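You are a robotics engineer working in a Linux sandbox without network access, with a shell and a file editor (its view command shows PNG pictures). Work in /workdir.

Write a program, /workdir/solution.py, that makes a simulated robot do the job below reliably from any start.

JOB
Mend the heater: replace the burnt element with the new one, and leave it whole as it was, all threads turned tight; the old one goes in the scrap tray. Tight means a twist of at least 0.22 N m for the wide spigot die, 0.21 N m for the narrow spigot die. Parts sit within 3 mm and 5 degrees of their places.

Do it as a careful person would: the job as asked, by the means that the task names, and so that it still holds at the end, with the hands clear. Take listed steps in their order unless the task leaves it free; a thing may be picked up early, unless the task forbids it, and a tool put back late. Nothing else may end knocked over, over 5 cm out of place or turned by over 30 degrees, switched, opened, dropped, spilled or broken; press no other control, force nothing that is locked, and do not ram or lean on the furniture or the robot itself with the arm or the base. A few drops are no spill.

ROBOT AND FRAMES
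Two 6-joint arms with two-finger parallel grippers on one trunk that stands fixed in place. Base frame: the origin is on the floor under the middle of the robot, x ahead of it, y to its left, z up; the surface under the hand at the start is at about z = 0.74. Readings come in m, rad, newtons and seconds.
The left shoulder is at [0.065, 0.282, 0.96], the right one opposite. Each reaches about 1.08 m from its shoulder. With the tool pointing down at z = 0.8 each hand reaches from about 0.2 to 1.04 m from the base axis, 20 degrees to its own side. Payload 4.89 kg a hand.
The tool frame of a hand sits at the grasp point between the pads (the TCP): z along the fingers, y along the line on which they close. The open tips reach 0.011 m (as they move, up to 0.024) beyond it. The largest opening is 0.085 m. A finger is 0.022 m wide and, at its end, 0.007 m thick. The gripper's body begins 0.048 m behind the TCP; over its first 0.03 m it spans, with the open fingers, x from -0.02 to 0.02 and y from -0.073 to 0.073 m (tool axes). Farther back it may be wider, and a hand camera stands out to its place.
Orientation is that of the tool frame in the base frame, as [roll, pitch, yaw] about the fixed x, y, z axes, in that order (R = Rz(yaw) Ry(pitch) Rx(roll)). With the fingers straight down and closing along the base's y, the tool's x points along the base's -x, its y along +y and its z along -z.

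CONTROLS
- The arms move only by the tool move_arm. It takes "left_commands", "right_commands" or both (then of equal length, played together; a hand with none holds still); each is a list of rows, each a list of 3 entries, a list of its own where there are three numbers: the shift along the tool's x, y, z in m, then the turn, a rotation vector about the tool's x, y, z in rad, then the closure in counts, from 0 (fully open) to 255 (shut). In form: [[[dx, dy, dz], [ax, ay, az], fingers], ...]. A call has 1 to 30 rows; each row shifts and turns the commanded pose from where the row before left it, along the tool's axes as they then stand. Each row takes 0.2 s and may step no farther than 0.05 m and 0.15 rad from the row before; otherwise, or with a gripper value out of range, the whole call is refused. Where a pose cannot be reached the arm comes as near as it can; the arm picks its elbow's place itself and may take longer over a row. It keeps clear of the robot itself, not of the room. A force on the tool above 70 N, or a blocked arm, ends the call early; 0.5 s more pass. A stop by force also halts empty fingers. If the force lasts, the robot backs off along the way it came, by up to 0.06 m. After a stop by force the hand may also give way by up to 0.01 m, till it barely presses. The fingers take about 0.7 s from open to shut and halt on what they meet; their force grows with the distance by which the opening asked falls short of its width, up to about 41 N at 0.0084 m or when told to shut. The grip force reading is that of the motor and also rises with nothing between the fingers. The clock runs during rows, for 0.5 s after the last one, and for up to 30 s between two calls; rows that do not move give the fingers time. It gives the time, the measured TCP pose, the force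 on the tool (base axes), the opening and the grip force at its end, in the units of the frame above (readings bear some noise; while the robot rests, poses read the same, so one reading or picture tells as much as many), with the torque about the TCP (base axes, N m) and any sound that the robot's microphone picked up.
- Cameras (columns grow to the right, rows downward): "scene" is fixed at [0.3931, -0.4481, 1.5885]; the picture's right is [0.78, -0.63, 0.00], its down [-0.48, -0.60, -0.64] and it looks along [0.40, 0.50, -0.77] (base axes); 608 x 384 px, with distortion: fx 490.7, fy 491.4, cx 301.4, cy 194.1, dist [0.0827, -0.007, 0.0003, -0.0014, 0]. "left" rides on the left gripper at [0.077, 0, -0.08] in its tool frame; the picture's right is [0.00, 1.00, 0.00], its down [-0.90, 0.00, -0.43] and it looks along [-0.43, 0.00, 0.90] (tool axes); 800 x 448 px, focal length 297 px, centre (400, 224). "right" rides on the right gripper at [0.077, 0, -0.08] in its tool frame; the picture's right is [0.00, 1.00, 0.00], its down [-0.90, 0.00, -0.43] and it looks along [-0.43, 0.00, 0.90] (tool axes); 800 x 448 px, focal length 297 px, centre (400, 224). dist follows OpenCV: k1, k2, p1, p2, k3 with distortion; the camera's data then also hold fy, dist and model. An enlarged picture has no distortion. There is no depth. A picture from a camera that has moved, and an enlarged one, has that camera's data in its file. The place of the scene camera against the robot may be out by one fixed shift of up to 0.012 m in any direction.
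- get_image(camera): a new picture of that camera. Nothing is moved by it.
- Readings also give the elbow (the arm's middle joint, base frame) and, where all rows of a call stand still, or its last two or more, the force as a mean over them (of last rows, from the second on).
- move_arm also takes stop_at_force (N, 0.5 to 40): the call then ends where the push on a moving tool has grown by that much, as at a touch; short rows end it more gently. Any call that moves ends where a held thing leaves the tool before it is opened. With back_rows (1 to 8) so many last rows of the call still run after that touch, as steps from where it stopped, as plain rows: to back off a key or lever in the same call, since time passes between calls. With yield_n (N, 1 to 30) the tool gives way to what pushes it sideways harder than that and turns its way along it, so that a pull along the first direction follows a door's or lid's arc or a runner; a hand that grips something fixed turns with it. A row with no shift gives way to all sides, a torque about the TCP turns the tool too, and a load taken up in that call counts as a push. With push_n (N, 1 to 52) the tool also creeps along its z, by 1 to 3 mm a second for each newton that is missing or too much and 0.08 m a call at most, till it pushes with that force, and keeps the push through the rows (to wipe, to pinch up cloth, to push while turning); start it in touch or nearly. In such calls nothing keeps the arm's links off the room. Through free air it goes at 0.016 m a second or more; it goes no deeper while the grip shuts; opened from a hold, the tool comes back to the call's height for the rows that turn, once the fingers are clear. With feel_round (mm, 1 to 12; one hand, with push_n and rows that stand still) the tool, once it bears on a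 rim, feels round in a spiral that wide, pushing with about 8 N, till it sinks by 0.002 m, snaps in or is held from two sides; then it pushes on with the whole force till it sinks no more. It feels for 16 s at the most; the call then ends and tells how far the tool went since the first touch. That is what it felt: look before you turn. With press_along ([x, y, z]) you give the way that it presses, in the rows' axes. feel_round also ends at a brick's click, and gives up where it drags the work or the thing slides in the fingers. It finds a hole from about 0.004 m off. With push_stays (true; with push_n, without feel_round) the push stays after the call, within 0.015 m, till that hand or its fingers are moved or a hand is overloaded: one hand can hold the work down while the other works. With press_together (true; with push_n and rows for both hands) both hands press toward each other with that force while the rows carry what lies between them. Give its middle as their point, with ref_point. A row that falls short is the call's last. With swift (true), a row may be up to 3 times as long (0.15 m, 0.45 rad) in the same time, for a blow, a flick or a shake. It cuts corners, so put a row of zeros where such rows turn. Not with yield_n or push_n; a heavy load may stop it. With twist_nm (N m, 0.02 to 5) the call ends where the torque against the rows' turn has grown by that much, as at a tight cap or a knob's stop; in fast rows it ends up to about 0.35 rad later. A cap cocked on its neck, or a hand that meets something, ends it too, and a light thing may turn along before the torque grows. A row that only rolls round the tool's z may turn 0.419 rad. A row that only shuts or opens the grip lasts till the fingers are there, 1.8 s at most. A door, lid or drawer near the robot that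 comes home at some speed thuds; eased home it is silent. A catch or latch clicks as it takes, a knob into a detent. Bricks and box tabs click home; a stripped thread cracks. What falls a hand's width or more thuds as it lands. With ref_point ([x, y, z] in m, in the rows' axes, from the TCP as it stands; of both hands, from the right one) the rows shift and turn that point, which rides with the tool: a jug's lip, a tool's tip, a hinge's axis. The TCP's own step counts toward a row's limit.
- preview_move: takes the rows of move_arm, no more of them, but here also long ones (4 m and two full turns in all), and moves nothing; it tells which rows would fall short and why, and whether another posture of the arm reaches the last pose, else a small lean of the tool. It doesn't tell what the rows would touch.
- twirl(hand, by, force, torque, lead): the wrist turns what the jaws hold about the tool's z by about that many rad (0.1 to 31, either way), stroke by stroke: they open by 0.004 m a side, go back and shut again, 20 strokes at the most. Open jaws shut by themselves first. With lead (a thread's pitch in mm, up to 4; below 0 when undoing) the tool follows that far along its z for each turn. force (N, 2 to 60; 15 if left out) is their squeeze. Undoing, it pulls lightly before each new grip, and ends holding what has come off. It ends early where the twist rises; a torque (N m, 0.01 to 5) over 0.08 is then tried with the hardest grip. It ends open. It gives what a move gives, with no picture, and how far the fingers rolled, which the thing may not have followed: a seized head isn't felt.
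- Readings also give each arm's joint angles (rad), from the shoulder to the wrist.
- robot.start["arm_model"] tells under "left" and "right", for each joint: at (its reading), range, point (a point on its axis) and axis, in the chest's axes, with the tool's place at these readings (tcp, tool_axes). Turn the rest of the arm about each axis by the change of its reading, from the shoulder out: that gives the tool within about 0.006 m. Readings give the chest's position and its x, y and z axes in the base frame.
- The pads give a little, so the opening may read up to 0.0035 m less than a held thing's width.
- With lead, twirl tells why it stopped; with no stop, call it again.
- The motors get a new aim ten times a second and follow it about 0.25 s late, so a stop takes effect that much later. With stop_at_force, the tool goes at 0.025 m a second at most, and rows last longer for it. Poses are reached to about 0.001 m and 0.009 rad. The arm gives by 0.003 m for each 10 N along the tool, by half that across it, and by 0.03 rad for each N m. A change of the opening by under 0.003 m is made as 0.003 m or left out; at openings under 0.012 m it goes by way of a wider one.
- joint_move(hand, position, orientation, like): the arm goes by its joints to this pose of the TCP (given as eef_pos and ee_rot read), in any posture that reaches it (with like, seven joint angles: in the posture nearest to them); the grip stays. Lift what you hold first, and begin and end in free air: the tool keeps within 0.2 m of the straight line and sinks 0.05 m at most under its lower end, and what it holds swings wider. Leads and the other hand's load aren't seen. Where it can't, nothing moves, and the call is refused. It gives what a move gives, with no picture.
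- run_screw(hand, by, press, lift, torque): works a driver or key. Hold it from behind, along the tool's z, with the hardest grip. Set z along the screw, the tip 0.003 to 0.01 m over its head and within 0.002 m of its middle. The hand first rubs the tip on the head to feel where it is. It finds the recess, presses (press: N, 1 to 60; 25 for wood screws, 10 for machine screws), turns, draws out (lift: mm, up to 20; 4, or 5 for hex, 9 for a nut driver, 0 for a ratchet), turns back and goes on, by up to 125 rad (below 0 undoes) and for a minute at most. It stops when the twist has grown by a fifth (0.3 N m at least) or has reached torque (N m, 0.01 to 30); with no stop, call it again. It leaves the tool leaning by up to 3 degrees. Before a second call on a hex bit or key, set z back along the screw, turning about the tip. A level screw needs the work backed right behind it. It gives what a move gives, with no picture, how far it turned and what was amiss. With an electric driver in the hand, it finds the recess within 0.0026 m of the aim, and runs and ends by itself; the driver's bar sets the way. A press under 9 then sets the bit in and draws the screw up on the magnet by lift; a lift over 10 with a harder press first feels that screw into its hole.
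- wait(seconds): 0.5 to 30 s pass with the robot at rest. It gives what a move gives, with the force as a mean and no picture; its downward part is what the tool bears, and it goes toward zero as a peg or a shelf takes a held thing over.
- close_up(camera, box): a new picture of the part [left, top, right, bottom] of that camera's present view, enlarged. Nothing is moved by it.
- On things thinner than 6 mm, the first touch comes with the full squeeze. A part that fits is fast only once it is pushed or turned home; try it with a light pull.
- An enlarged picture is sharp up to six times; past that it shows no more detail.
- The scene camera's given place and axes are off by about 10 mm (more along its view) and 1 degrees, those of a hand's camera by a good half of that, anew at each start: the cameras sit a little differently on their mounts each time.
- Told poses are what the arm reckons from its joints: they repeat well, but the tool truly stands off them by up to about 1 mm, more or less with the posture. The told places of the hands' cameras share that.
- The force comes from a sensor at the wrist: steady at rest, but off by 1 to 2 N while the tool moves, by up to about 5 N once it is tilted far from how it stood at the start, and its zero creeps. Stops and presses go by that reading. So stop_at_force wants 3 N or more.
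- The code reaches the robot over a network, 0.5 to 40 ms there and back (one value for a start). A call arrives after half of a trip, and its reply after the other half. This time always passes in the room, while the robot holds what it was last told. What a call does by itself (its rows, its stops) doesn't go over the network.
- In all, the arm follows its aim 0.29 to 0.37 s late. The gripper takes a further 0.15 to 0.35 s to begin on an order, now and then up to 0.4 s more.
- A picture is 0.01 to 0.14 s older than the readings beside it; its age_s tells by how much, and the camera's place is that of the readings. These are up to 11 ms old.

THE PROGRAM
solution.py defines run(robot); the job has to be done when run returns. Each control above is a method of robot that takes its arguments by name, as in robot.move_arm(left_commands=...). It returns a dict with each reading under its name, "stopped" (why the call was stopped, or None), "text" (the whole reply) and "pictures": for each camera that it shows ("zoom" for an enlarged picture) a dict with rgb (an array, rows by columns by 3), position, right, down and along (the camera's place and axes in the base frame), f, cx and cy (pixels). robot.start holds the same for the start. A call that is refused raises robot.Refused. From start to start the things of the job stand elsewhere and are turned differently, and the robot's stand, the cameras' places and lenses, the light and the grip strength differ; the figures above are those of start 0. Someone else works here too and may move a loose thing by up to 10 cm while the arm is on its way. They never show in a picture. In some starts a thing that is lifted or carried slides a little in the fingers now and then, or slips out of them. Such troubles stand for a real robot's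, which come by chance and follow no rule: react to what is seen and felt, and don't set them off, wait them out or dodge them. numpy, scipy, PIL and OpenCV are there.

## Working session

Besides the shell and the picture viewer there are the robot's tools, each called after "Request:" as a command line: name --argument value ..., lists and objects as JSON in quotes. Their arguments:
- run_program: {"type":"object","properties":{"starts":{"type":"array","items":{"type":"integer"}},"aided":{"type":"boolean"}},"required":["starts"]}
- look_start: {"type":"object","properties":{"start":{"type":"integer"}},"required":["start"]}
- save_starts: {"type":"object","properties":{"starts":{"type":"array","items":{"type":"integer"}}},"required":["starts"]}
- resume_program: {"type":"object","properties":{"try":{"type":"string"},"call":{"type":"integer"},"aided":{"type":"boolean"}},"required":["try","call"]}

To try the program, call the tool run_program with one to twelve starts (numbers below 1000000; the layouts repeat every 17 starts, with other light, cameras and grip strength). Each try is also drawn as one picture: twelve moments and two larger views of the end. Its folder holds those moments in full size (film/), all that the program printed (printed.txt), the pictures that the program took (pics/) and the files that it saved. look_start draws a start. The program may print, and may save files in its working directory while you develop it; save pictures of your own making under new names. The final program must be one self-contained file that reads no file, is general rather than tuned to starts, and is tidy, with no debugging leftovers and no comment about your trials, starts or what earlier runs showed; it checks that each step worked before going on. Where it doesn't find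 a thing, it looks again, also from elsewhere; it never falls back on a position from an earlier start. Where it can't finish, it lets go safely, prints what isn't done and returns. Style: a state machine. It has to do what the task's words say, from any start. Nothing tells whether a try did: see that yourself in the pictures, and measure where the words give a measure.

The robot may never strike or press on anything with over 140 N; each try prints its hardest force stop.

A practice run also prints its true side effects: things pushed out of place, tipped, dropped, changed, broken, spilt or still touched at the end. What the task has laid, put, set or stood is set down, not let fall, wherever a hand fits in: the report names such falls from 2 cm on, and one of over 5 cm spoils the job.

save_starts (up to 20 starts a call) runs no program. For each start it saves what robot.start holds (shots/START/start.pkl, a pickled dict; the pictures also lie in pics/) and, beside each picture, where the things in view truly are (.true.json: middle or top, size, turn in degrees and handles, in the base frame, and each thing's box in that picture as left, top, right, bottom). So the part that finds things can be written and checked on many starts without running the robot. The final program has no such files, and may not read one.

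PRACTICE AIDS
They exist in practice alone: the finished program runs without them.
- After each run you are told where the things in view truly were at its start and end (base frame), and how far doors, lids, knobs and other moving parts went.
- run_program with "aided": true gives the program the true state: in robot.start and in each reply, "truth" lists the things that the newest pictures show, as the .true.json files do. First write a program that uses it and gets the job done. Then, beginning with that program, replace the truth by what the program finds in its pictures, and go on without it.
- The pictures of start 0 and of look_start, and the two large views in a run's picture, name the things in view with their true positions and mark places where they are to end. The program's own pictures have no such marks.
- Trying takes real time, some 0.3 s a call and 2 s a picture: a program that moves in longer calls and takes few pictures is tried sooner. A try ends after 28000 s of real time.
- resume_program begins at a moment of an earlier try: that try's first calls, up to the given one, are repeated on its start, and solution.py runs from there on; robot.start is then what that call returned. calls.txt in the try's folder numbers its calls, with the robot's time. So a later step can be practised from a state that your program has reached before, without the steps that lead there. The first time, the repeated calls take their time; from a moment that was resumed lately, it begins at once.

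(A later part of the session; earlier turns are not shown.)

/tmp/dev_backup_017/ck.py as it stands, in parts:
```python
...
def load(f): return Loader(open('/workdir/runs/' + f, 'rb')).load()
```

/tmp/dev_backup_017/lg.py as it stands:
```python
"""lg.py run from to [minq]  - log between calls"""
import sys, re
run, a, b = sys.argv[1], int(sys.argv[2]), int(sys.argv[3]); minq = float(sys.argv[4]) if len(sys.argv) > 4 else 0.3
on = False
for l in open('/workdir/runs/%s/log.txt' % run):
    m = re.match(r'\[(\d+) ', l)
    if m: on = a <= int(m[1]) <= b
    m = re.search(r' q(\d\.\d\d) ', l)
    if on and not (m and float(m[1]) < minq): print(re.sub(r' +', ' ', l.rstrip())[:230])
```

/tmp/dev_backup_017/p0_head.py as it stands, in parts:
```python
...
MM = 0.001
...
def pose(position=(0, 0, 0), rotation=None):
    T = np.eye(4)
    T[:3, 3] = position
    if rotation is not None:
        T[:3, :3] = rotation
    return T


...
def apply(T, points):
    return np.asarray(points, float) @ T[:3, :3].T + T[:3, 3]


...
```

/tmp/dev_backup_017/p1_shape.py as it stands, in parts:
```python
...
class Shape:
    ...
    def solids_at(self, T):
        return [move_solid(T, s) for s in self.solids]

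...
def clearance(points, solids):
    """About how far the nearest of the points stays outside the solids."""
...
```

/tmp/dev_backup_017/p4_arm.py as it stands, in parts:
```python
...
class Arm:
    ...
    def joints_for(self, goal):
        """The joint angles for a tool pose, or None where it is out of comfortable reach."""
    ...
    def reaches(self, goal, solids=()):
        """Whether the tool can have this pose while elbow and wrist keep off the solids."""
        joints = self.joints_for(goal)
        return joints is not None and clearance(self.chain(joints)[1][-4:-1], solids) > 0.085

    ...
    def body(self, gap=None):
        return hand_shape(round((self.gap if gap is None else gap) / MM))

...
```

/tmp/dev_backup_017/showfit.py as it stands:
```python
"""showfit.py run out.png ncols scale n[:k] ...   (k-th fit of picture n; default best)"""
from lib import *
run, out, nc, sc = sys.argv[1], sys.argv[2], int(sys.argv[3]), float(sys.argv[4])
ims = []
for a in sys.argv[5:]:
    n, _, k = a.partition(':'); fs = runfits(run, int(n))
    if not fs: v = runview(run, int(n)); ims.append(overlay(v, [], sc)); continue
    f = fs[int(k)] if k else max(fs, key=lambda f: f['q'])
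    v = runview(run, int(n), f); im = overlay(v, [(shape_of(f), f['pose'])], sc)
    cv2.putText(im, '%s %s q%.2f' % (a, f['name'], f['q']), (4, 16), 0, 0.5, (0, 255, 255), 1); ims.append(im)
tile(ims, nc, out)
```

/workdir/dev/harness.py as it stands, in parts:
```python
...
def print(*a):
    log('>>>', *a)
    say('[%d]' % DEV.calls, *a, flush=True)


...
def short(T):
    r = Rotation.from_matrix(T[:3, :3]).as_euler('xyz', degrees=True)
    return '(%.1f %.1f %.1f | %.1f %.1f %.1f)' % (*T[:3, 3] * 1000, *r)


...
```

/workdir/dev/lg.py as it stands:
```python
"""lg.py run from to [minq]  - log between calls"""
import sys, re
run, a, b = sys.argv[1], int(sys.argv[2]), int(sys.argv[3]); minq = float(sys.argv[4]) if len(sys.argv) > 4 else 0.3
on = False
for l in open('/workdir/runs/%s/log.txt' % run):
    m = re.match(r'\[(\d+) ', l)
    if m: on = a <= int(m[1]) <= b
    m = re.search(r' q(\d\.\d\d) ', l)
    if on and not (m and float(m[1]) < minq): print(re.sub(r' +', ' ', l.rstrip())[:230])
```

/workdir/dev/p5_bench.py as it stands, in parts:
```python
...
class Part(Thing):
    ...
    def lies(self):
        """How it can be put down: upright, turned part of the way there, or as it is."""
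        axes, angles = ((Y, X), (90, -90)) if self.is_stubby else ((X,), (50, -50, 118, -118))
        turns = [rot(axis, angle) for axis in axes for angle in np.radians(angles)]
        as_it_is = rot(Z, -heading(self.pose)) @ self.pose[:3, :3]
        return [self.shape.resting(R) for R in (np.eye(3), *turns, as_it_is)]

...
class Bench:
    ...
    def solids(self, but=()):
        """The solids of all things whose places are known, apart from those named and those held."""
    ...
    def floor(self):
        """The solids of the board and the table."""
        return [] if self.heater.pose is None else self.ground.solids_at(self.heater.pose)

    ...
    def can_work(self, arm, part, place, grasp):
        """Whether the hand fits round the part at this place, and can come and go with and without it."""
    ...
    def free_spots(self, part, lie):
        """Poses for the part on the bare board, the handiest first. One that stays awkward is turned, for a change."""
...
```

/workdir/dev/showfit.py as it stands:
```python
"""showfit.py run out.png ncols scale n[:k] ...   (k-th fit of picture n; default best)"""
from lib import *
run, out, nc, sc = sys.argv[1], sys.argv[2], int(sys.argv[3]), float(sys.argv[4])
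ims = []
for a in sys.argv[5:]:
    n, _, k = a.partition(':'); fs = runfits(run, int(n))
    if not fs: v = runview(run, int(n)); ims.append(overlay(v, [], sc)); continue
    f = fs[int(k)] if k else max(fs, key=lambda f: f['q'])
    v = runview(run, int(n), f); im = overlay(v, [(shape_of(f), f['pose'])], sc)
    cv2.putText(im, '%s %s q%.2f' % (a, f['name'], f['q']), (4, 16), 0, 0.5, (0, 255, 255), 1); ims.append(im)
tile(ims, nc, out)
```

```bash
cd /workdir && python3 dev/lg.py 019_start202 535 556 0.4 | grep -v "CHOOSE\|PLAN" | head -30; echo =====; python3 dev/lg.py 019_start210 385 405 0.3 | grep -v "CHOOSE\|PLAN" | head -30; echo ====; grep -h "^\[\|>>>\|truth narrow\|CHAOS" runs/019_start203/log.txt | grep -v "CHOOSE\|RECOVER\|TAKE_STOCK\|VERIFY" | sed -n 8,100p | cut -c1-120
```

```text
[543 t850 r1876] LIFT flat plate HEATER left
 free? 2.5
 truth flat plate half [0.524, 0.253, 0.791] -89.0 0 [0.786, 0.796]
 fit p125 flat plate IN_GRIP q0.79 s0.89 (523.8 229.8 785.4 | -0.0 -0.0 91.1) d=[ 0. -0.1 -0. -0.4 0.4 0.3] col=[162 165 154]
 fit p125 flat plate SLID q0.77 s0.89 (523.9 229.8 785.4 | -0.4 0.1 91.1) d=[-0. -0.1 -0.1 -6.4 2.3 0.1] col=[162 165 154]
[546 t853 r1882] SEAT flat plate HEATER left
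 truth flat plate half [0.635, 0.014, 0.825] -90.0 0 [0.82, 0.831]
 fit p126 flat plate IN_GRIP q0.79 s0.89 (634.0 -8.9 819.9 | -0.2 0.1 90.3) d=[ 0.1 -0. 0. -0.3 -0.3 -1.6] col=[130 132 121]
 fit p126 flat plate SLID q0.79 s0.89 (634.1 -8.8 820.0 | -0.4 0.1 90.3) d=[ 0.1 -0.1 0.1 -3.9 -0.8 -1.6] col=[130 132 121]
 seat 4.1936 [ 0.3 0.4 -1.1]
 felt 3.6936 [ 1.4976 -0.5071 -22.4 ] [-2.8 1.1 6.8] the left tool went since the first touch: [-0.0005, 0.0018, -0.0003]
 !! call 554 the left tool went since the first touch: [0.0, -0.0023, 0.0001] | stopped in row 3 (left hand): it sank and bears again, or is held from two sides; the commanded pose is now the measured one
 felt 3.7936 [ -1.1009 -0.1948 -22.3 ] [-0.7 1.3 1.1] the left tool went since the first touch: [0.0, -0.0023, 0.0001] | stopped in row 3 (left hand): it sank and bears again, or is held from two sides; the commanded pose is now t
 felt 3.1936 [ 1.8957 -0.9089 -22.9 ] [-1.3 -6. 6.2] the left tool went since the first touch: [0.0005, 0.0028, -0.0005]
 !! call 556 the left tool went since the first touch: [-0.002, -0.002, 0.0004] | stopped in row 3 (left hand): it sank and bears again, or is held from two sides; the commanded pose is now the measured one
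 felt 3.4936 [ -0.0944 1.2005 -22.6 ] [ 1.5 0.4 -1.9] the left tool went since the first touch: [-0.002, -0.002, 0.0004] | stopped in row 3 (left hand): it sank and bears again, or is held from two sides; the commanded pose is now
>>> SEAT: the flat plate does not go onto its seat
[556 t909 r2093] RECOVER flat plate HEATER left
=====
[392 t630 r1210] LIFT new element HEATER right
 free? 1.2
 truth element [0.856, -0.227, 0.796] -179.0 0 [0.784, 0.808]
 fit p78 new element IN_GRIP q0.53 s0.56 (780.6 -228.3 785.4 | -0.1 0.1 0.6) d=[ 0.1 -0.2 0. -1. -0.5 -5.1] col=[139 134 125]
 fit p78 new element SLID q0.58 s0.56 (781.2 -228.2 784.9 | -0.1 -0.9 0.5) d=[ 0.7 -0.2 -0.5 -0.8 -17.8 -6.4] col=[140 134 126]
[395 t633 r1218] SEAT new element HEATER right
 truth element [0.685, 0.048, 0.831] -90.0 0 [0.819, 0.843]
 fit p79 new element IN_GRIP q0.66 s0.56 (685.1 -27.6 820.7 | 0.1 -0.1 89.7) d=[ 0.1 0.2 -0. 0.3 -0.2 -1.6] col=[125 121 114]
 fit p79 new element SLID q0.66 s0.56 (685.1 -26.9 819.8 | 0.2 -0.9 89.6) d=[ 0.8 0.3 -0.8 1.9 -14.1 -3. ] col=[124 121 112]
 seat 5.2589 [-0.6 -0.4 1.9]
 felt 4.6589 [ -1.2991 1.0012 -29.8 ] [ 5.8 -0.8 4.4] the right tool went since the first touch: [-0.0013, -0.0014, -0.0007]
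 !! call 403 the right tool went since the first touch: [0.0029, -0.0005, -0.0002] | stopped in row 3 (right hand): it sank and bears again, or is held from two sides; the commanded pose is now the measured one
 felt 4.4589 [ -1.8018 -1.8983 -30. ] [0.1 1.2 1.5] the right tool went since the first touch: [0.0029, -0.0005, -0.0002] | stopped in row 3 (right hand): it sank and bears again, or is held from two sides; the commanded pose is n
 felt 3.7589 [ -2.2999 0.1022 -30.7 ] [2. 1.4 8.2] the right tool went since the first touch: [-0.002, -0.0005, -0.0005]
 !! call 405 the right tool went since the first touch: [-0.0009, 0.0025, -0.0002] | stopped in row 3 (right hand): it sank and bears again, or is held from two sides; the commanded pose is now the measured one
 felt 3.6589 [ 0.2008 0.8998 -30.8 ] [ 0.2 -1.4 1.3] the right tool went since the first touch: [-0.0009, 0.0025, -0.0002] | stopped in row 3 (right hand): it sank and bears again, or is held from two sides; the commanded pose is 
>>> SEAT: the new element does not go onto its seat
[405 t695 r1426] RECOVER new element HEATER right
====
[72 t125 r196] UNSCREW narrow die MAT left
[102 t179 r297] LIFT narrow die MAT left
      truth narrow spigot die [0.684, 0.005, 0.834] -30.0 0 [0.819, 0.849]
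[105 t181 r301] SET_DOWN narrow die MAT left
      CHAOS drop narrow die at row 1 of 29
>>> SET_DOWN: the narrow die has slipped out of the fingers
      truth narrow spigot die [0.681, 0.015, 0.825] -25.0 29 [0.8, 0.849]
      truth narrow spigot die [0.672, 0.013, 0.826] -34.0 38 [0.803, 0.848]
      truth narrow spigot die [0.693, 0.016, 0.825] -23.0 42 [0.801, 0.85]
      truth narrow spigot die [0.693, 0.005, 0.825] -21.0 29 [0.802, 0.847]
      truth narrow spigot die [0.714, 0.008, 0.82] -88.0 89 [0.798, 0.842]
      truth narrow spigot die [0.736, 0.051, 0.766] 144.0 95 [0.744, 0.787]
[213 t590 r1032] PLAN narrow die MAT left
[213 t590 r1042] AIM narrow die MAT left
[218 t598 r1051] TAKE narrow die MAT left
      truth narrow spigot die [0.736, 0.052, 0.765] 148.0 93 [0.745, 0.786]
[229 t610 r1069] LIFT narrow die MAT left
      truth narrow spigot die [0.736, 0.052, 0.8] 148.0 93 [0.78, 0.821]
[232 t614 r1077] SET_DOWN narrow die MAT left
      truth narrow spigot die [0.758, 0.069, 0.801] -102.0 87 [0.78, 0.822]
      truth narrow spigot die [0.759, 0.069, 0.766] -127.0 95 [0.744, 0.787]
[244 t630 r1109] PLAN narrow die MAT left
[244 t630 r1113] AIM narrow die MAT left
[248 t636 r1119] TAKE narrow die MAT left
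      truth narrow spigot die [0.759, 0.069, 0.765] -123.0 93 [0.744, 0.786]
[259 t647 r1134] LIFT narrow die MAT left
      truth narrow spigot die [0.759, 0.069, 0.801] -123.0 93 [0.78, 0.822]
[262 t651 r1142] SET_DOWN narrow die MAT left
      truth narrow spigot die [0.735, 0.104, 0.801] -14.0 87 [0.78, 0.822]
      truth narrow spigot die [0.735, 0.106, 0.766] -36.0 95 [0.744, 0.788]
[274 t667 r1172] PLAN narrow die MAT left
[274 t667 r1180] AIM narrow die MAT left
[278 t677 r1191] TAKE narrow die MAT left
      truth narrow spigot die [0.734, 0.106, 0.765] -35.0 94 [0.744, 0.787]
[289 t689 r1207] LIFT narrow die MAT left
      truth narrow spigot die [0.734, 0.106, 0.801] -35.0 94 [0.78, 0.823]
[292 t693 r1213] SET_DOWN narrow die MAT left
      truth narrow spigot die [0.701, 0.111, 0.801] 69.0 89 [0.78, 0.822]
      truth narrow spigot die [0.699, 0.112, 0.766] 52.0 95 [0.744, 0.787]
[304 t709 r1239] PLAN narrow die MAT left
[304 t709 r1242] AIM narrow die MAT left
[308 t714 r1248] TAKE narrow die MAT left
      truth narrow spigot die [0.699, 0.111, 0.765] 53.0 94 [0.744, 0.787]
[319 t726 r1262] LIFT narrow die MAT left
      truth narrow spigot die [0.699, 0.111, 0.801] 53.0 94 [0.78, 0.823]
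[322 t729 r1268] SET_DOWN narrow die MAT left
      truth narrow spigot die [0.692, 0.106, 0.801] 158.0 89 [0.781, 0.822]
      truth narrow spigot die [0.692, 0.105, 0.766] 141.0 95 [0.744, 0.787]
[334 t745 r1295] PLAN narrow die MAT left
[334 t745 r1299] AIM narrow die MAT left
[338 t751 r1305] TAKE narrow die MAT left
      truth narrow spigot die [0.692, 0.105, 0.765] 142.0 94 [0.744, 0.787]
[349 t763 r1321] LIFT narrow die MAT left
      truth narrow spigot die [0.692, 0.105, 0.801] 142.0 94 [0.78, 0.822]
[352 t766 r1329] SET_DOWN narrow die MAT left
      CHAOS drop narrow die at row 12 of 15
>>> SET_DOWN: the narrow die has slipped out of the fingers
      truth narrow spigot die [0.691, 0.137, 0.766] -138.0 95 [0.744, 0.788]
[368 t826 r1431] PLAN narrow die MAT left
[368 t826 r1441] AIM narrow die MAT left
[373 t839 r1454] TAKE narrow die MAT left
      truth narrow spigot die [0.69, 0.137, 0.766] -135.0 94 [0.744, 0.787]
[384 t851 r1470] LIFT narrow die MAT left
      truth narrow spigot die [0.69, 0.137, 0.801] -135.0 94 [0.779, 0.823]
[387 t854 r1477] SET_DOWN narrow die MAT left
      CHAOS drop narrow die at row 28 of 42
>>> SET_DOWN: the narrow die has slipped out of the fingers
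      truth narrow spigot die [0.693, 0.148, 0.766] -65.0 95 [0.748, 0.783]
[442 t1070 r1802] PLAN narrow die MAT left
[442 t1070 r1805] AIM narrow die MAT left
[447 t1083 r1817] TAKE narrow die MAT left
      truth narrow spigot die [0.693, 0.148, 0.766] -70.0 95 [0.748, 0.784]
[458 t1094 r1830] LIFT narrow die MAT left
      truth narrow spigot die [0.693, 0.148, 0.8] -70.0 95 [0.782, 0.818]
[461 t1098 r1836] SET_DOWN narrow die MAT left
      truth narrow spigot die [0.69, 0.138, 0.8] -42.0 90 [0.783, 0.817]
      truth narrow spigot die [0.692, 0.133, 0.765] 126.0 93 [0.745, 0.786]
[474 t1120 r1871] PLAN narrow die MAT left
[474 t1120 r1874] AIM narrow die MAT left
[478 t1125 r1880] TAKE narrow die MAT left
      truth narrow spigot die [0.692, 0.133, 0.765] 127.0 93 [0.745, 0.786]
[489 t1137 r1895] LIFT narrow die MAT left
      truth narrow spigot die [0.692, 0.133, 0.801] 127.0 93 [0.78, 0.821]
[492 t1140 r1902] SET_DOWN narrow die MAT left
      truth narrow spigot die [0.711, 0.14, 0.801] -127.0 89 [0.781, 0.821]
      truth narrow spigot die [0.711, 0.139, 0.765] -143.0 93 [0.745, 0.786]
[504 t1157 r1930] PLAN narrow die MAT left
[504 t1157 r1932] AIM narrow die MAT left
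[508 t1162 r1938] TAKE narrow die MAT left
[519 t1174 r1950] LIFT narrow die MAT left
      truth narrow spigot die [0.711, 0.139, 0.8] -143.0 93 [0.78, 0.821]
[522 t1177 r1958] SET_DOWN narrow die MAT left
      truth narrow spigot die [0.708, 0.161, 0.801] -35.0 88 [0.781, 0.821]
```

```bash
cd /workdir/dev && cat ck.py lib.py ed.py why.py tflip.py tdrop.py
```

```text
from lib import *
import types, enum
class R:  # stand-in robot
    class Refused(Exception): pass
class Loader(pickle.Unpickler):
    def persistent_load(self, p): return R if p[0] == 'robot' else eval(p[1])
def load(f): return Loader(open('/workdir/runs/' + f, 'rb')).load()
import glob, pickle, os, sys
for _f in sorted(glob.glob('/workdir/dev/p[0-9]_*.py')): exec(compile(open(_f).read(), _f, 'exec'))
note_fit = note = note_calibration = note_state = lambda *a: None
np.set_printoptions(precision=4, suppress=True, linewidth=160)
def loadpic(f): return pickle.load(open(f, 'rb'))['pic']
def overlay(view, items, scale=1, reach=0.6e-3):
    im = cv2.resize(view.rgb[..., ::-1], None, fx=scale, fy=scale, interpolation=cv2.INTER_CUBIC).copy()
    for shape, T in items:
        e = Edges(view, shape, T, reach)
        for i in range(e.count):
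            ok = e.strength[i] > 0.3 and abs(e.found[i]) < 0.7 + view.tolerance * e.scale[i]
            p = ((e.pixels[i] + 0.5) * scale - 0.5) * 8
            cv2.circle(im, (int(p[0]), int(p[1])), 9, (0, 255, 0) if ok else (0, 0, 255), -1, cv2.LINE_AA, 3)
    return im
def rectify(view, T, z, x0, x1, y0, y1, res, grid=5):
    xs = np.arange(x0, x1, res); ys = np.arange(y1, y0, -res)
    P = np.stack([*np.meshgrid(xs, ys), np.full((len(ys), len(xs)), z)], -1) * MM
    im = view.sample(view.project(apply(T, P)), view.rgb)[..., ::-1].copy()
    if grid:
        for x in range(int(math.ceil(x0 / grid)) * grid, int(x1), grid):
            for y in range(int(math.ceil(y0 / grid)) * grid, int(y1), grid):
                cv2.circle(im, (round((x - x0) / res), round((y1 - y) / res)), 1, (0, 0, 255) if x % 10 == 0 and y % 10 == 0 else (255, 0, 0), -1)
            if x % 10 == 0: cv2.putText(im, str(x), (round((x - x0) / res) - 10, 12), 0, 0.4, (0, 255, 255), 1)
        for y in range(int(math.ceil(y0 / 10)) * 10, int(y1), 10): cv2.putText(im, str(y), (0, round((y1 - y) / res) + 4), 0, 0.4, (0, 255, 255), 1)
    return im
def tile(ims, nc, f):
    h = max(i.shape[0] for i in ims); w = max(i.shape[1] for i in ims)
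    ims = [np.pad(i, ((0, h - i.shape[0]), (0, w - i.shape[1]), (0, 0))) for i in ims]
    while len(ims) % nc: ims.append(np.zeros_like(ims[0]))
    cv2.imwrite(f, np.vstack([np.hstack(ims[i:i + nc]) for i in range(0, len(ims), nc)]))
def fingers_old(T, gap):
    s = Shape(); h = gap / 2 / MM
    for k in (1, -1):
        for y0, y1, z0, z1, w in ((h, h + 8, -20, 24, 11), (h + 4, h + 24, -45, 2, 14), (h + 4, 75, -90, -20, 20)):
            s.prism(box(-w, w, min(k * y0, k * y1), max(k * y0, k * y1)), z0, z1)
    return [move_solid(T, p) for p in s.solids]
def report(shape, items):
    """mean signed miss (mm, along image normal) per edge label"""
    acc = {}
    for view, T in items:
        e = Edges(view, shape, T, 1.0e-3)
        if not e.count: continue
        lab = np.array(shape.labels)[e.keep]
        J = np.stack([((view.project(apply(T, e.local + d * 1e-4)) - e.pixels) * e.normals).sum(1) / 0.1 for d in np.eye(3)], 1)
        for l in set(lab):
            m = (lab == l) & (e.strength > 0.3)
            if m.sum() >= 3:
                j = J[m].mean(0); k = np.abs(j[:2]).argmax()
                acc.setdefault(l, []).append('%s%+.1f(%d%%)' % ('xy'[k], np.median(e.found[m] / J[m, k]), 100 * m.sum() / (lab == l).sum()))
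    L = np.array(shape.labels)
    for l in sorted(acc):
        p = shape.points[L == l] * 1000
        if np.linalg.norm(p[0] - p[-1]) > 2.5 * np.linalg.norm(p[0] - p[1]): print(l, p[0].round(0), p[-1].round(0), shape.radii[L == l][0] * 1000 or '', ' '.join(acc[l]))

SHAPES = {'wide die': lambda: die_shape(19.55), 'narrow die': lambda: die_shape(14.55), 'heat shield': shield_shape, 'flat plate': plate_shape,
          'burnt element': element_shape, 'new element': element_shape, 'scrap tray': tray_shape, 'leaflet': leaflet_shape}
def runview(run, n, fit=None):
    pic, truth = pickle.load(open('/workdir/runs/%s/v/%03d.pkl' % (run, n), 'rb'))
    pic['rgb'] = cv2.imread('/workdir/runs/%s/v/%03d.png' % (run, n))[..., ::-1].copy()
    v = View(pic, np.eye(4))
    if fit: v.camera, v.blinds, v.hand = fit['camera'], fit['blinds'], fit['hand']
    return v
def runfits(run, n=None, name=None):
    return [f for f in pickle.load(open('/workdir/runs/%s/fits.pkl' % run, 'rb')) if n in (None, f['n']) and name in (None, f['name'])]
def shape_of(f):
    if f['shape']:
        s = Shape(); s.__dict__.update(f['shape']); return s
    return SHAPES[f['name']]()
def short(T):
    r = Rotation.from_matrix(T[:3, :3]).as_euler('xyz', degrees=True)
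    return '(%.1f %.1f %.1f | %.1f %.1f %.1f)' % (*T[:3, 3] * 1000, *r)
def sub(f, a, b, n=1):
    f = '/workdir/dev/' + f; s = open(f).read(); assert a in s, (f, a)
    assert n == 0 or s.count(a) == 1, ('ambiguous', f, a)
    open(f, 'w').write(s.replace(a, b))
def between(f, a, b, new):
    f = '/workdir/dev/' + f; s = open(f).read(); i = s.index(a); j = s.index(b, i + 1) if b else len(s)
    open(f, 'w').write(s[:i] + new + s[j:])
"""why.py RUN/ck/X.pkl ... : top view and the reasons against grasps"""
from ck import *
import collections
def top(job, extra=(), title=''):
    b = job.bench; im = np.full((620, 520, 3), 255, np.uint8); c = b.heater.pose[:3, 3]
    def px(p): return np.c_[260 + (p[:, 0] - c[0]) * 900, 310 - (p[:, 1] - c[1]) * 800].astype(np.int32)
    def px(p): return np.c_[260 + (p[:, 0] - c[0]) * 800, 310 - (p[:, 1] - c[1]) * 800].astype(np.int32)
    cv2.polylines(im, [px(apply(b.heater.pose, np.c_[box(*BOARD.T.ravel()), np.zeros(4)]))], True, (200, 200, 200))
    cv2.polylines(im, [px(apply(b.heater.pose, b.fixture.corners[:4]))], True, (120, 120, 120))
    for t, col in [(b.heater, (0, 0, 0)), (b.tray, (0, 0, 255)), (b.leaflet, (0, 150, 0))] + [(p, (255, 0, 0) if p is job.part else (150, 80, 150)) for p in b.parts if not p.mounted]:
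        if t.pose is not None:
            for q in px(apply(t.pose, t.shape.points)): cv2.circle(im, tuple(map(int, q)), 1, col, -1)
    for pts, col in extra:
        for q in px(pts): cv2.circle(im, tuple(map(int, q)), 0, col, -1)
    cv2.putText(im, title, (5, 15), 0, .5, (0, 0, 0))
    return im
def reasons(job):
    b, part = job.bench, job.part; C = collections.Counter()
    for g in part.grasps:
        tool = part.pose @ g.tool
        if tool[2, 2] > -0.42: C['steep'] += 1; continue
        arm = job.right; before, hand = tool @ pose(-Z * g.backing), arm.body(g.opening).points
        pts = np.vstack([apply(tool, hand), apply(before, hand), apply(tool, arm.body(g.width).points)])
        why = [t.name for t in b.parts + [b.tray] if t is not part and t.pose is not None and clearance(pts, t.shape.solids_at(t.pose)) < .5 * MM]
        why += ['fixture'] * bool(clearance(pts, b.grooved.solids_at(b.heater.pose) + b.fixture.solids_at(b.heater.pose)) < .5 * MM)
        why += ['floor'] * bool(clearance(pts, b.floor()) < .5 * MM) + ['self'] * bool(clearance(apply(g.tool, hand), part.shape.solids) < .5 * MM)
        if not why: why = ['ok' if any(b.can_work(a, part, part.pose, g) for a in job.arms) else 'reach/leaflet']
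        C[' + '.join(why)] += 1
    return dict(C)
if __name__ == '__main__':
    ims = []
    for f in sys.argv[1:]:
        job, *_ = load(f); p = job.part; b = job.bench
        print(f, p.name, short(p.pose), job.goal, 'in tray', b.is_in_tray(p), reasons(job))
        print('    in tray frame', short(inverse(b.tray.pose) @ p.pose), np.abs(apply(inverse(b.tray.pose), p.corners())).max(0))
        ims.append(top(job, title=f))
    tile(ims, 4, '/workdir/pics/why.png')
from tdrop import *
def why_place(b, arm, part, place, g):
    tool = place @ g.tool
    if tool[2, 2] > -0.42: return 'steep'
    before, hand = tool @ pose(-Z * g.backing), arm.body(g.opening).points
    pts = np.vstack([apply(tool, hand), apply(before, hand), apply(tool, arm.body(g.width).points)])
    leaflet = b.leaflet.shape.solids_at(b.leaflet.pose)
    if clearance(pts, b.floor()) < .5 * MM: return 'floor'
    if clearance(apply(g.tool, hand), part.shape.solids) < .5 * MM: return 'self'
    if clearance(pts, b.solids(but=[part])) < .5 * MM: return 'solids'
    if clearance(pts, leaflet) < .012: return 'leaflet'
    if arm.joints_for(tool) is None: return 'ik'
    if not arm.reaches(tool, b.floor() + leaflet): return 'wrist low'
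    return 'ok' if b.can_work(arm, part, place, g) else 'reach2'
import collections
job = make(0); b = job.bench
for p in (b.narrow, b.wide, b.shield):
  b.mark(p, False); job.part = p
  for name, R in (('side', rot(Y, math.pi / 2)), ('wall', rot(X, math.pi / 2)), ('down', rot(X, math.pi))):
    if p.threaded and name == 'wall': continue
    for yaw in (0, 1.5, 3.1):
        p.find(flat_pose(.68, .2, .75, yaw) @ p.shape.resting(R))
        lie = p.lies()[0 if name != 'down' else 1]; places = list(b.free_spots(p, lie))
        C = collections.Counter(); D = collections.Counter()
        for g in p.grasps:
            if (places[0] @ g.tool)[2, 2] > -.42 or (p.pose @ g.tool)[2, 2] > -.42: continue
            for arm in job.arms:
                w = why_place(b, arm, p, p.pose, g); C[w] += 1
                if w == 'ok' and sum(D.values()) < 600: D.update(why_place(b, arm, p, T, g) for T in places[::3])
        print(p.name, name, yaw, dict(C), '->', dict(D))
  p.find(flat_pose(.7, -.45, .75))
"""offline: random drops, kinematic execution of the plans.  tdrop.py seed count"""
from t4 import *
from why import top, reasons
import copy
VERB = len(sys.argv) > 2
def settle(part, T):
    "what a part released at pose T comes to"
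    best = None
    cands = [rot(X, a) for a in (0, math.pi / 2, -math.pi / 2, math.pi - 0.0)] + ([rot(Y, a) for a in (math.pi / 2, -math.pi / 2)] if part.is_stubby else [])
    if part.threaded: return T
    up = T[2, :3]; R = max(cands, key=lambda R: R[2] @ up + 0.3 * (R[2, 2] > .9))
    S = rot(swing(T[:3, :3] @ R[2], Z), 1) @ T[:3, :3]
    return pose((*T[:2, 3], 0.75), np.eye(3)) @ part.shape.resting(S)
def step(job, log):
    b = job.bench; st = job.choose()
    if st is not State.PLAN: return st
    t0 = time.time(); st = job.plan(); tag = ''
    if st is State.MAKE_ROOM:
        tag = 'room:'; st = job.make_room()
        if st is State.CHOOSE: log.append('accepted'); return st
    p = job.part
    if st is State.PUSH:
        for shift, arm in itertools.product(b.ways_out(p), job.arms):
            if b.pushing_start(arm, p, shift) is not None: break
        else: raise Trouble('no push')
        p.pose = moved(p.pose, shift); log.append('PUSH %s %s %.0fs' % (p.name, (shift * 1000).round(), time.time() - t0)); return st
    g = job.grasp
    log.append('%s%s>%s(%d,%d,w%d) %.0fs' % (tag, p.name.split()[0], job.goal.name, g.lean, g.yaw, g.width * 1000, time.time() - t0) + short(job.place) * VERB)
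    b.mark(p, job.goal is Goal.HEATER, job.goal is Goal.HEATER)
    if not p.mounted: p.find(job.place if job.goal is Goal.TRAY else settle(p, job.place))
    p.finished = job.goal is not Goal.MAT
    return st
if __name__ == '__main__':
  for seed in eval(sys.argv[1]):
    rng = np.random.default_rng(seed); n = rng.integers(17); job = make(n); b = job.bench; log = []
    for _ in range(rng.integers(1, 11)): step(job, log)
    p = job.part; p.finished = False; b.mark(p, False)
    while True:
        R = [np.eye(3)] * 2 + ([rot(X, math.pi / 2), rot(X, -math.pi / 2), rot(X, math.pi)] if p.rolls_over else []) + [rot(Y, math.pi / 2)] * int(p.is_stubby)
        R = R[rng.integers(len(R))]
        yaw = math.pi / 2 + (rng.normal(0, .15) if rng.random() < .5 else rng.uniform(-3.2, 3.2))
        T = flat_pose(*(b.heater.pose[:2, 3] + rng.normal(0, (.08, .12))), .75, yaw) @ p.shape.resting(R)
        pts = apply(T, np.vstack([p.outline, p.shape.points])); c = clearance(pts, b.solids(but=[p]))
        if 0 < c < 0.012 and b.is_on_board(pts[:1]): break
    p.find(T); log = []; before = top(job, title=str(seed)); why = reasons(job)
    try:
        for k in range(12):
            if step(job, log) is State.CHECK: res = 'ok'; break
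            if p.finished or (job.part is p and b.lies_well(p) and job.goal is Goal.MAT and 'PUSH' not in log[-1]): res = 'ok'; break
        else: res = 'LOOP'
    except Trouble as e: res = 'FAIL ' + str(e)
    print(seed, res, 'L%d' % n, p.name, short(inverse(b.heater.pose) @ T), log[:7], flush=True)
    if res != 'ok': tile([before, top(job)], 2, '/workdir/pics/drop%d.png' % seed)
```

```bash
cd /workdir/dev && cat t4.py | head -40; cat > t10.py <<'EOF'
from ck import *
import time
def why_place(b, arm, part, place, g):
    tool = place @ g.tool
    if tool[2, 2] > -0.42: return 'steep'
    before, hand = tool @ pose(-Z * g.backing), arm.body(g.opening).points
    pts = np.vstack([apply(tool, hand), apply(before, hand), apply(tool, arm.body(g.width).points)])
    leaflet = b.leaflet.shape.solids_at(b.leaflet.pose)
    if clearance(pts, b.floor()) < .5 * MM: return 'floor'
    if clearance(apply(g.tool, hand), part.shape.solids) < .5 * MM: return 'self'
    if clearance(pts, b.solids(but=[part])) < .5 * MM: return 'solids'
    if clearance(pts, leaflet) < .012: return 'leaflet'
    if arm.joints_for(tool) is None: return 'ik'
    if not arm.reaches(tool, b.floor() + leaflet): return 'wrist low'
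    return 'ok' if b.can_work(arm, part, place, g) else 'reach2'
if __name__ == '__main__':
  for f in sys.argv[1:]:
    job, *_ = load(f); b = job.bench; p = job.part
    print(f, short(p.pose), p.pose[:3, 2])
    places = list(b.free_spots(p, p.lies()[0]))
    for g in p.grasps:
        if (places[0] @ g.tool)[2, 2] > -.42 or (p.pose @ g.tool)[2, 2] > -.42: continue
        for arm in job.arms:
            w = why_place(b, arm, p, p.pose, g)
            print('  ', g.lean, g.yaw, round(g.cost), arm.side, w, dict(collections.Counter(why_place(b, arm, p, T, g) for T in places[::3])) if w == 'ok' else '')
EOF
python3 t10.py 019_start203/ck/274_PLAN.pkl | head -60
```

```text
from lib import *
import time
note_fit = note = lambda *a: None
class Rb:
    class Refused(Exception): pass
    def __init__(s, n): s.start = pickle.load(open('/workdir/shots/%d/start.pkl' % n, 'rb'))
import json
def make(n):
    job = Job(Rb(n)); b = job.bench
    things = {}
    for f in glob.glob('/workdir/shots/%d/pics/*.true.json' % n):
        for t in json.load(open(f))['things']: things[t['name']] = t
    w = things['wide spigot die']['centre']
    b.update_heater(flat_pose(w[0], w[1], 0.78, math.pi / 2))
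    b.leaflet.pose = b.heater.pose @ flat_pose(0, BOARD[0, 1] - 0.015, -0.04, -math.pi / 2)
    t = things['scrap tray']; b.tray.pose = flat_pose(*t['centre'][:2], 0.75, math.radians(t['yaw']))
    t = things['element']; b.new.pose = flat_pose(*t['centre'][:2], 0.75, math.radians(t['yaw'] + 180)) @ pose(-X * 0.0746)
    return job
if __name__ == '__main__':
  for n in map(int, sys.argv[1:]):
    t0 = time.time(); job = make(n); b = job.bench
    print('start', n, short(b.heater.pose), 'init %.1f' % (time.time() - t0))
    while True:
        t0 = time.time()
        st = job.choose()
        if st is not State.PLAN: break
        try: assert job.plan() is not State.MAKE_ROOM
        except Trouble as e: print('   FAIL', e); break
        p, g = job.part, job.grasp
        print('  ', p.name, job.goal.name, job.arm.side, 'lean', g.lean, 'yaw', g.yaw, 'cost', g.cost, short(job.place), '%.1fs' % (time.time() - t0))
        b.mark(p, job.goal is Goal.HEATER, job.goal is Goal.HEATER)
        if not p.mounted: p.find(job.place)
        p.finished = job.goal is not Goal.MAT
019_start203/ck/274_PLAN.pkl (728.2 92.9 767.4 | -180.0 85.0 -114.0) [ 0.4055  0.9099 -0.0871]
   30 180 30 left floor 
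   30 180 30 right floor 
   30 180 48 left floor 
   30 180 48 right floor 
   30 180 39 left floor 
   30 180 39 right floor 
   30 180 57 left floor 
   30 180 57 right floor 
   30 0 30 left floor 
   30 0 30 right floor 
   30 0 48 left floor 
   30 0 48 right floor 
   30 0 39 left floor 
   30 0 39 right floor 
   30 0 57 left floor 
   30 0 57 right floor 
   60 135 60 left floor 
   60 135 60 right floor 
   60 135 78 left floor 
   60 135 78 right floor 
   60 135 69 left floor 
   60 135 69 right floor 
   60 135 87 left floor 
   60 135 87 right floor 
   60 -135 60 left floor 
   60 -135 60 right floor 
   60 -135 78 left floor 
   60 -135 78 right floor 
   60 -135 69 left floor 
   60 -135 69 right floor 
   60 -135 87 left floor 
   60 -135 87 right floor 
   60 180 60 left floor 
   60 180 60 right floor 
   60 180 78 left floor 
   60 180 78 right floor 
   60 180 69 left floor 
   60 180 69 right floor 
   60 180 87 left floor 
   60 180 87 right floor 
   60 0 60 left floor 
   60 0 60 right floor 
   60 0 78 left floor 
   60 0 78 right floor 
   60 0 69 left floor 
   60 0 69 right floor 
   60 0 87 left floor 
   60 0 87 right floor 
   60 45 60 left floor 
   60 45 60 right floor 
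   60 45 78 left floor 
   60 45 78 right floor 
   60 45 69 left floor 
   60 45 69 right floor 
   60 45 87 left floor 
   60 45 87 right floor 
   60 -45 60 left floor 
   60 -45 60 right floor 
   60 -45 78 left floor 
```

```bash
cd /workdir/dev && python3 showfit.py 019_start202 /tmp/a.png 2 1.0 54:0 54:1 71:0 71:1
```

```text
(no output)
```

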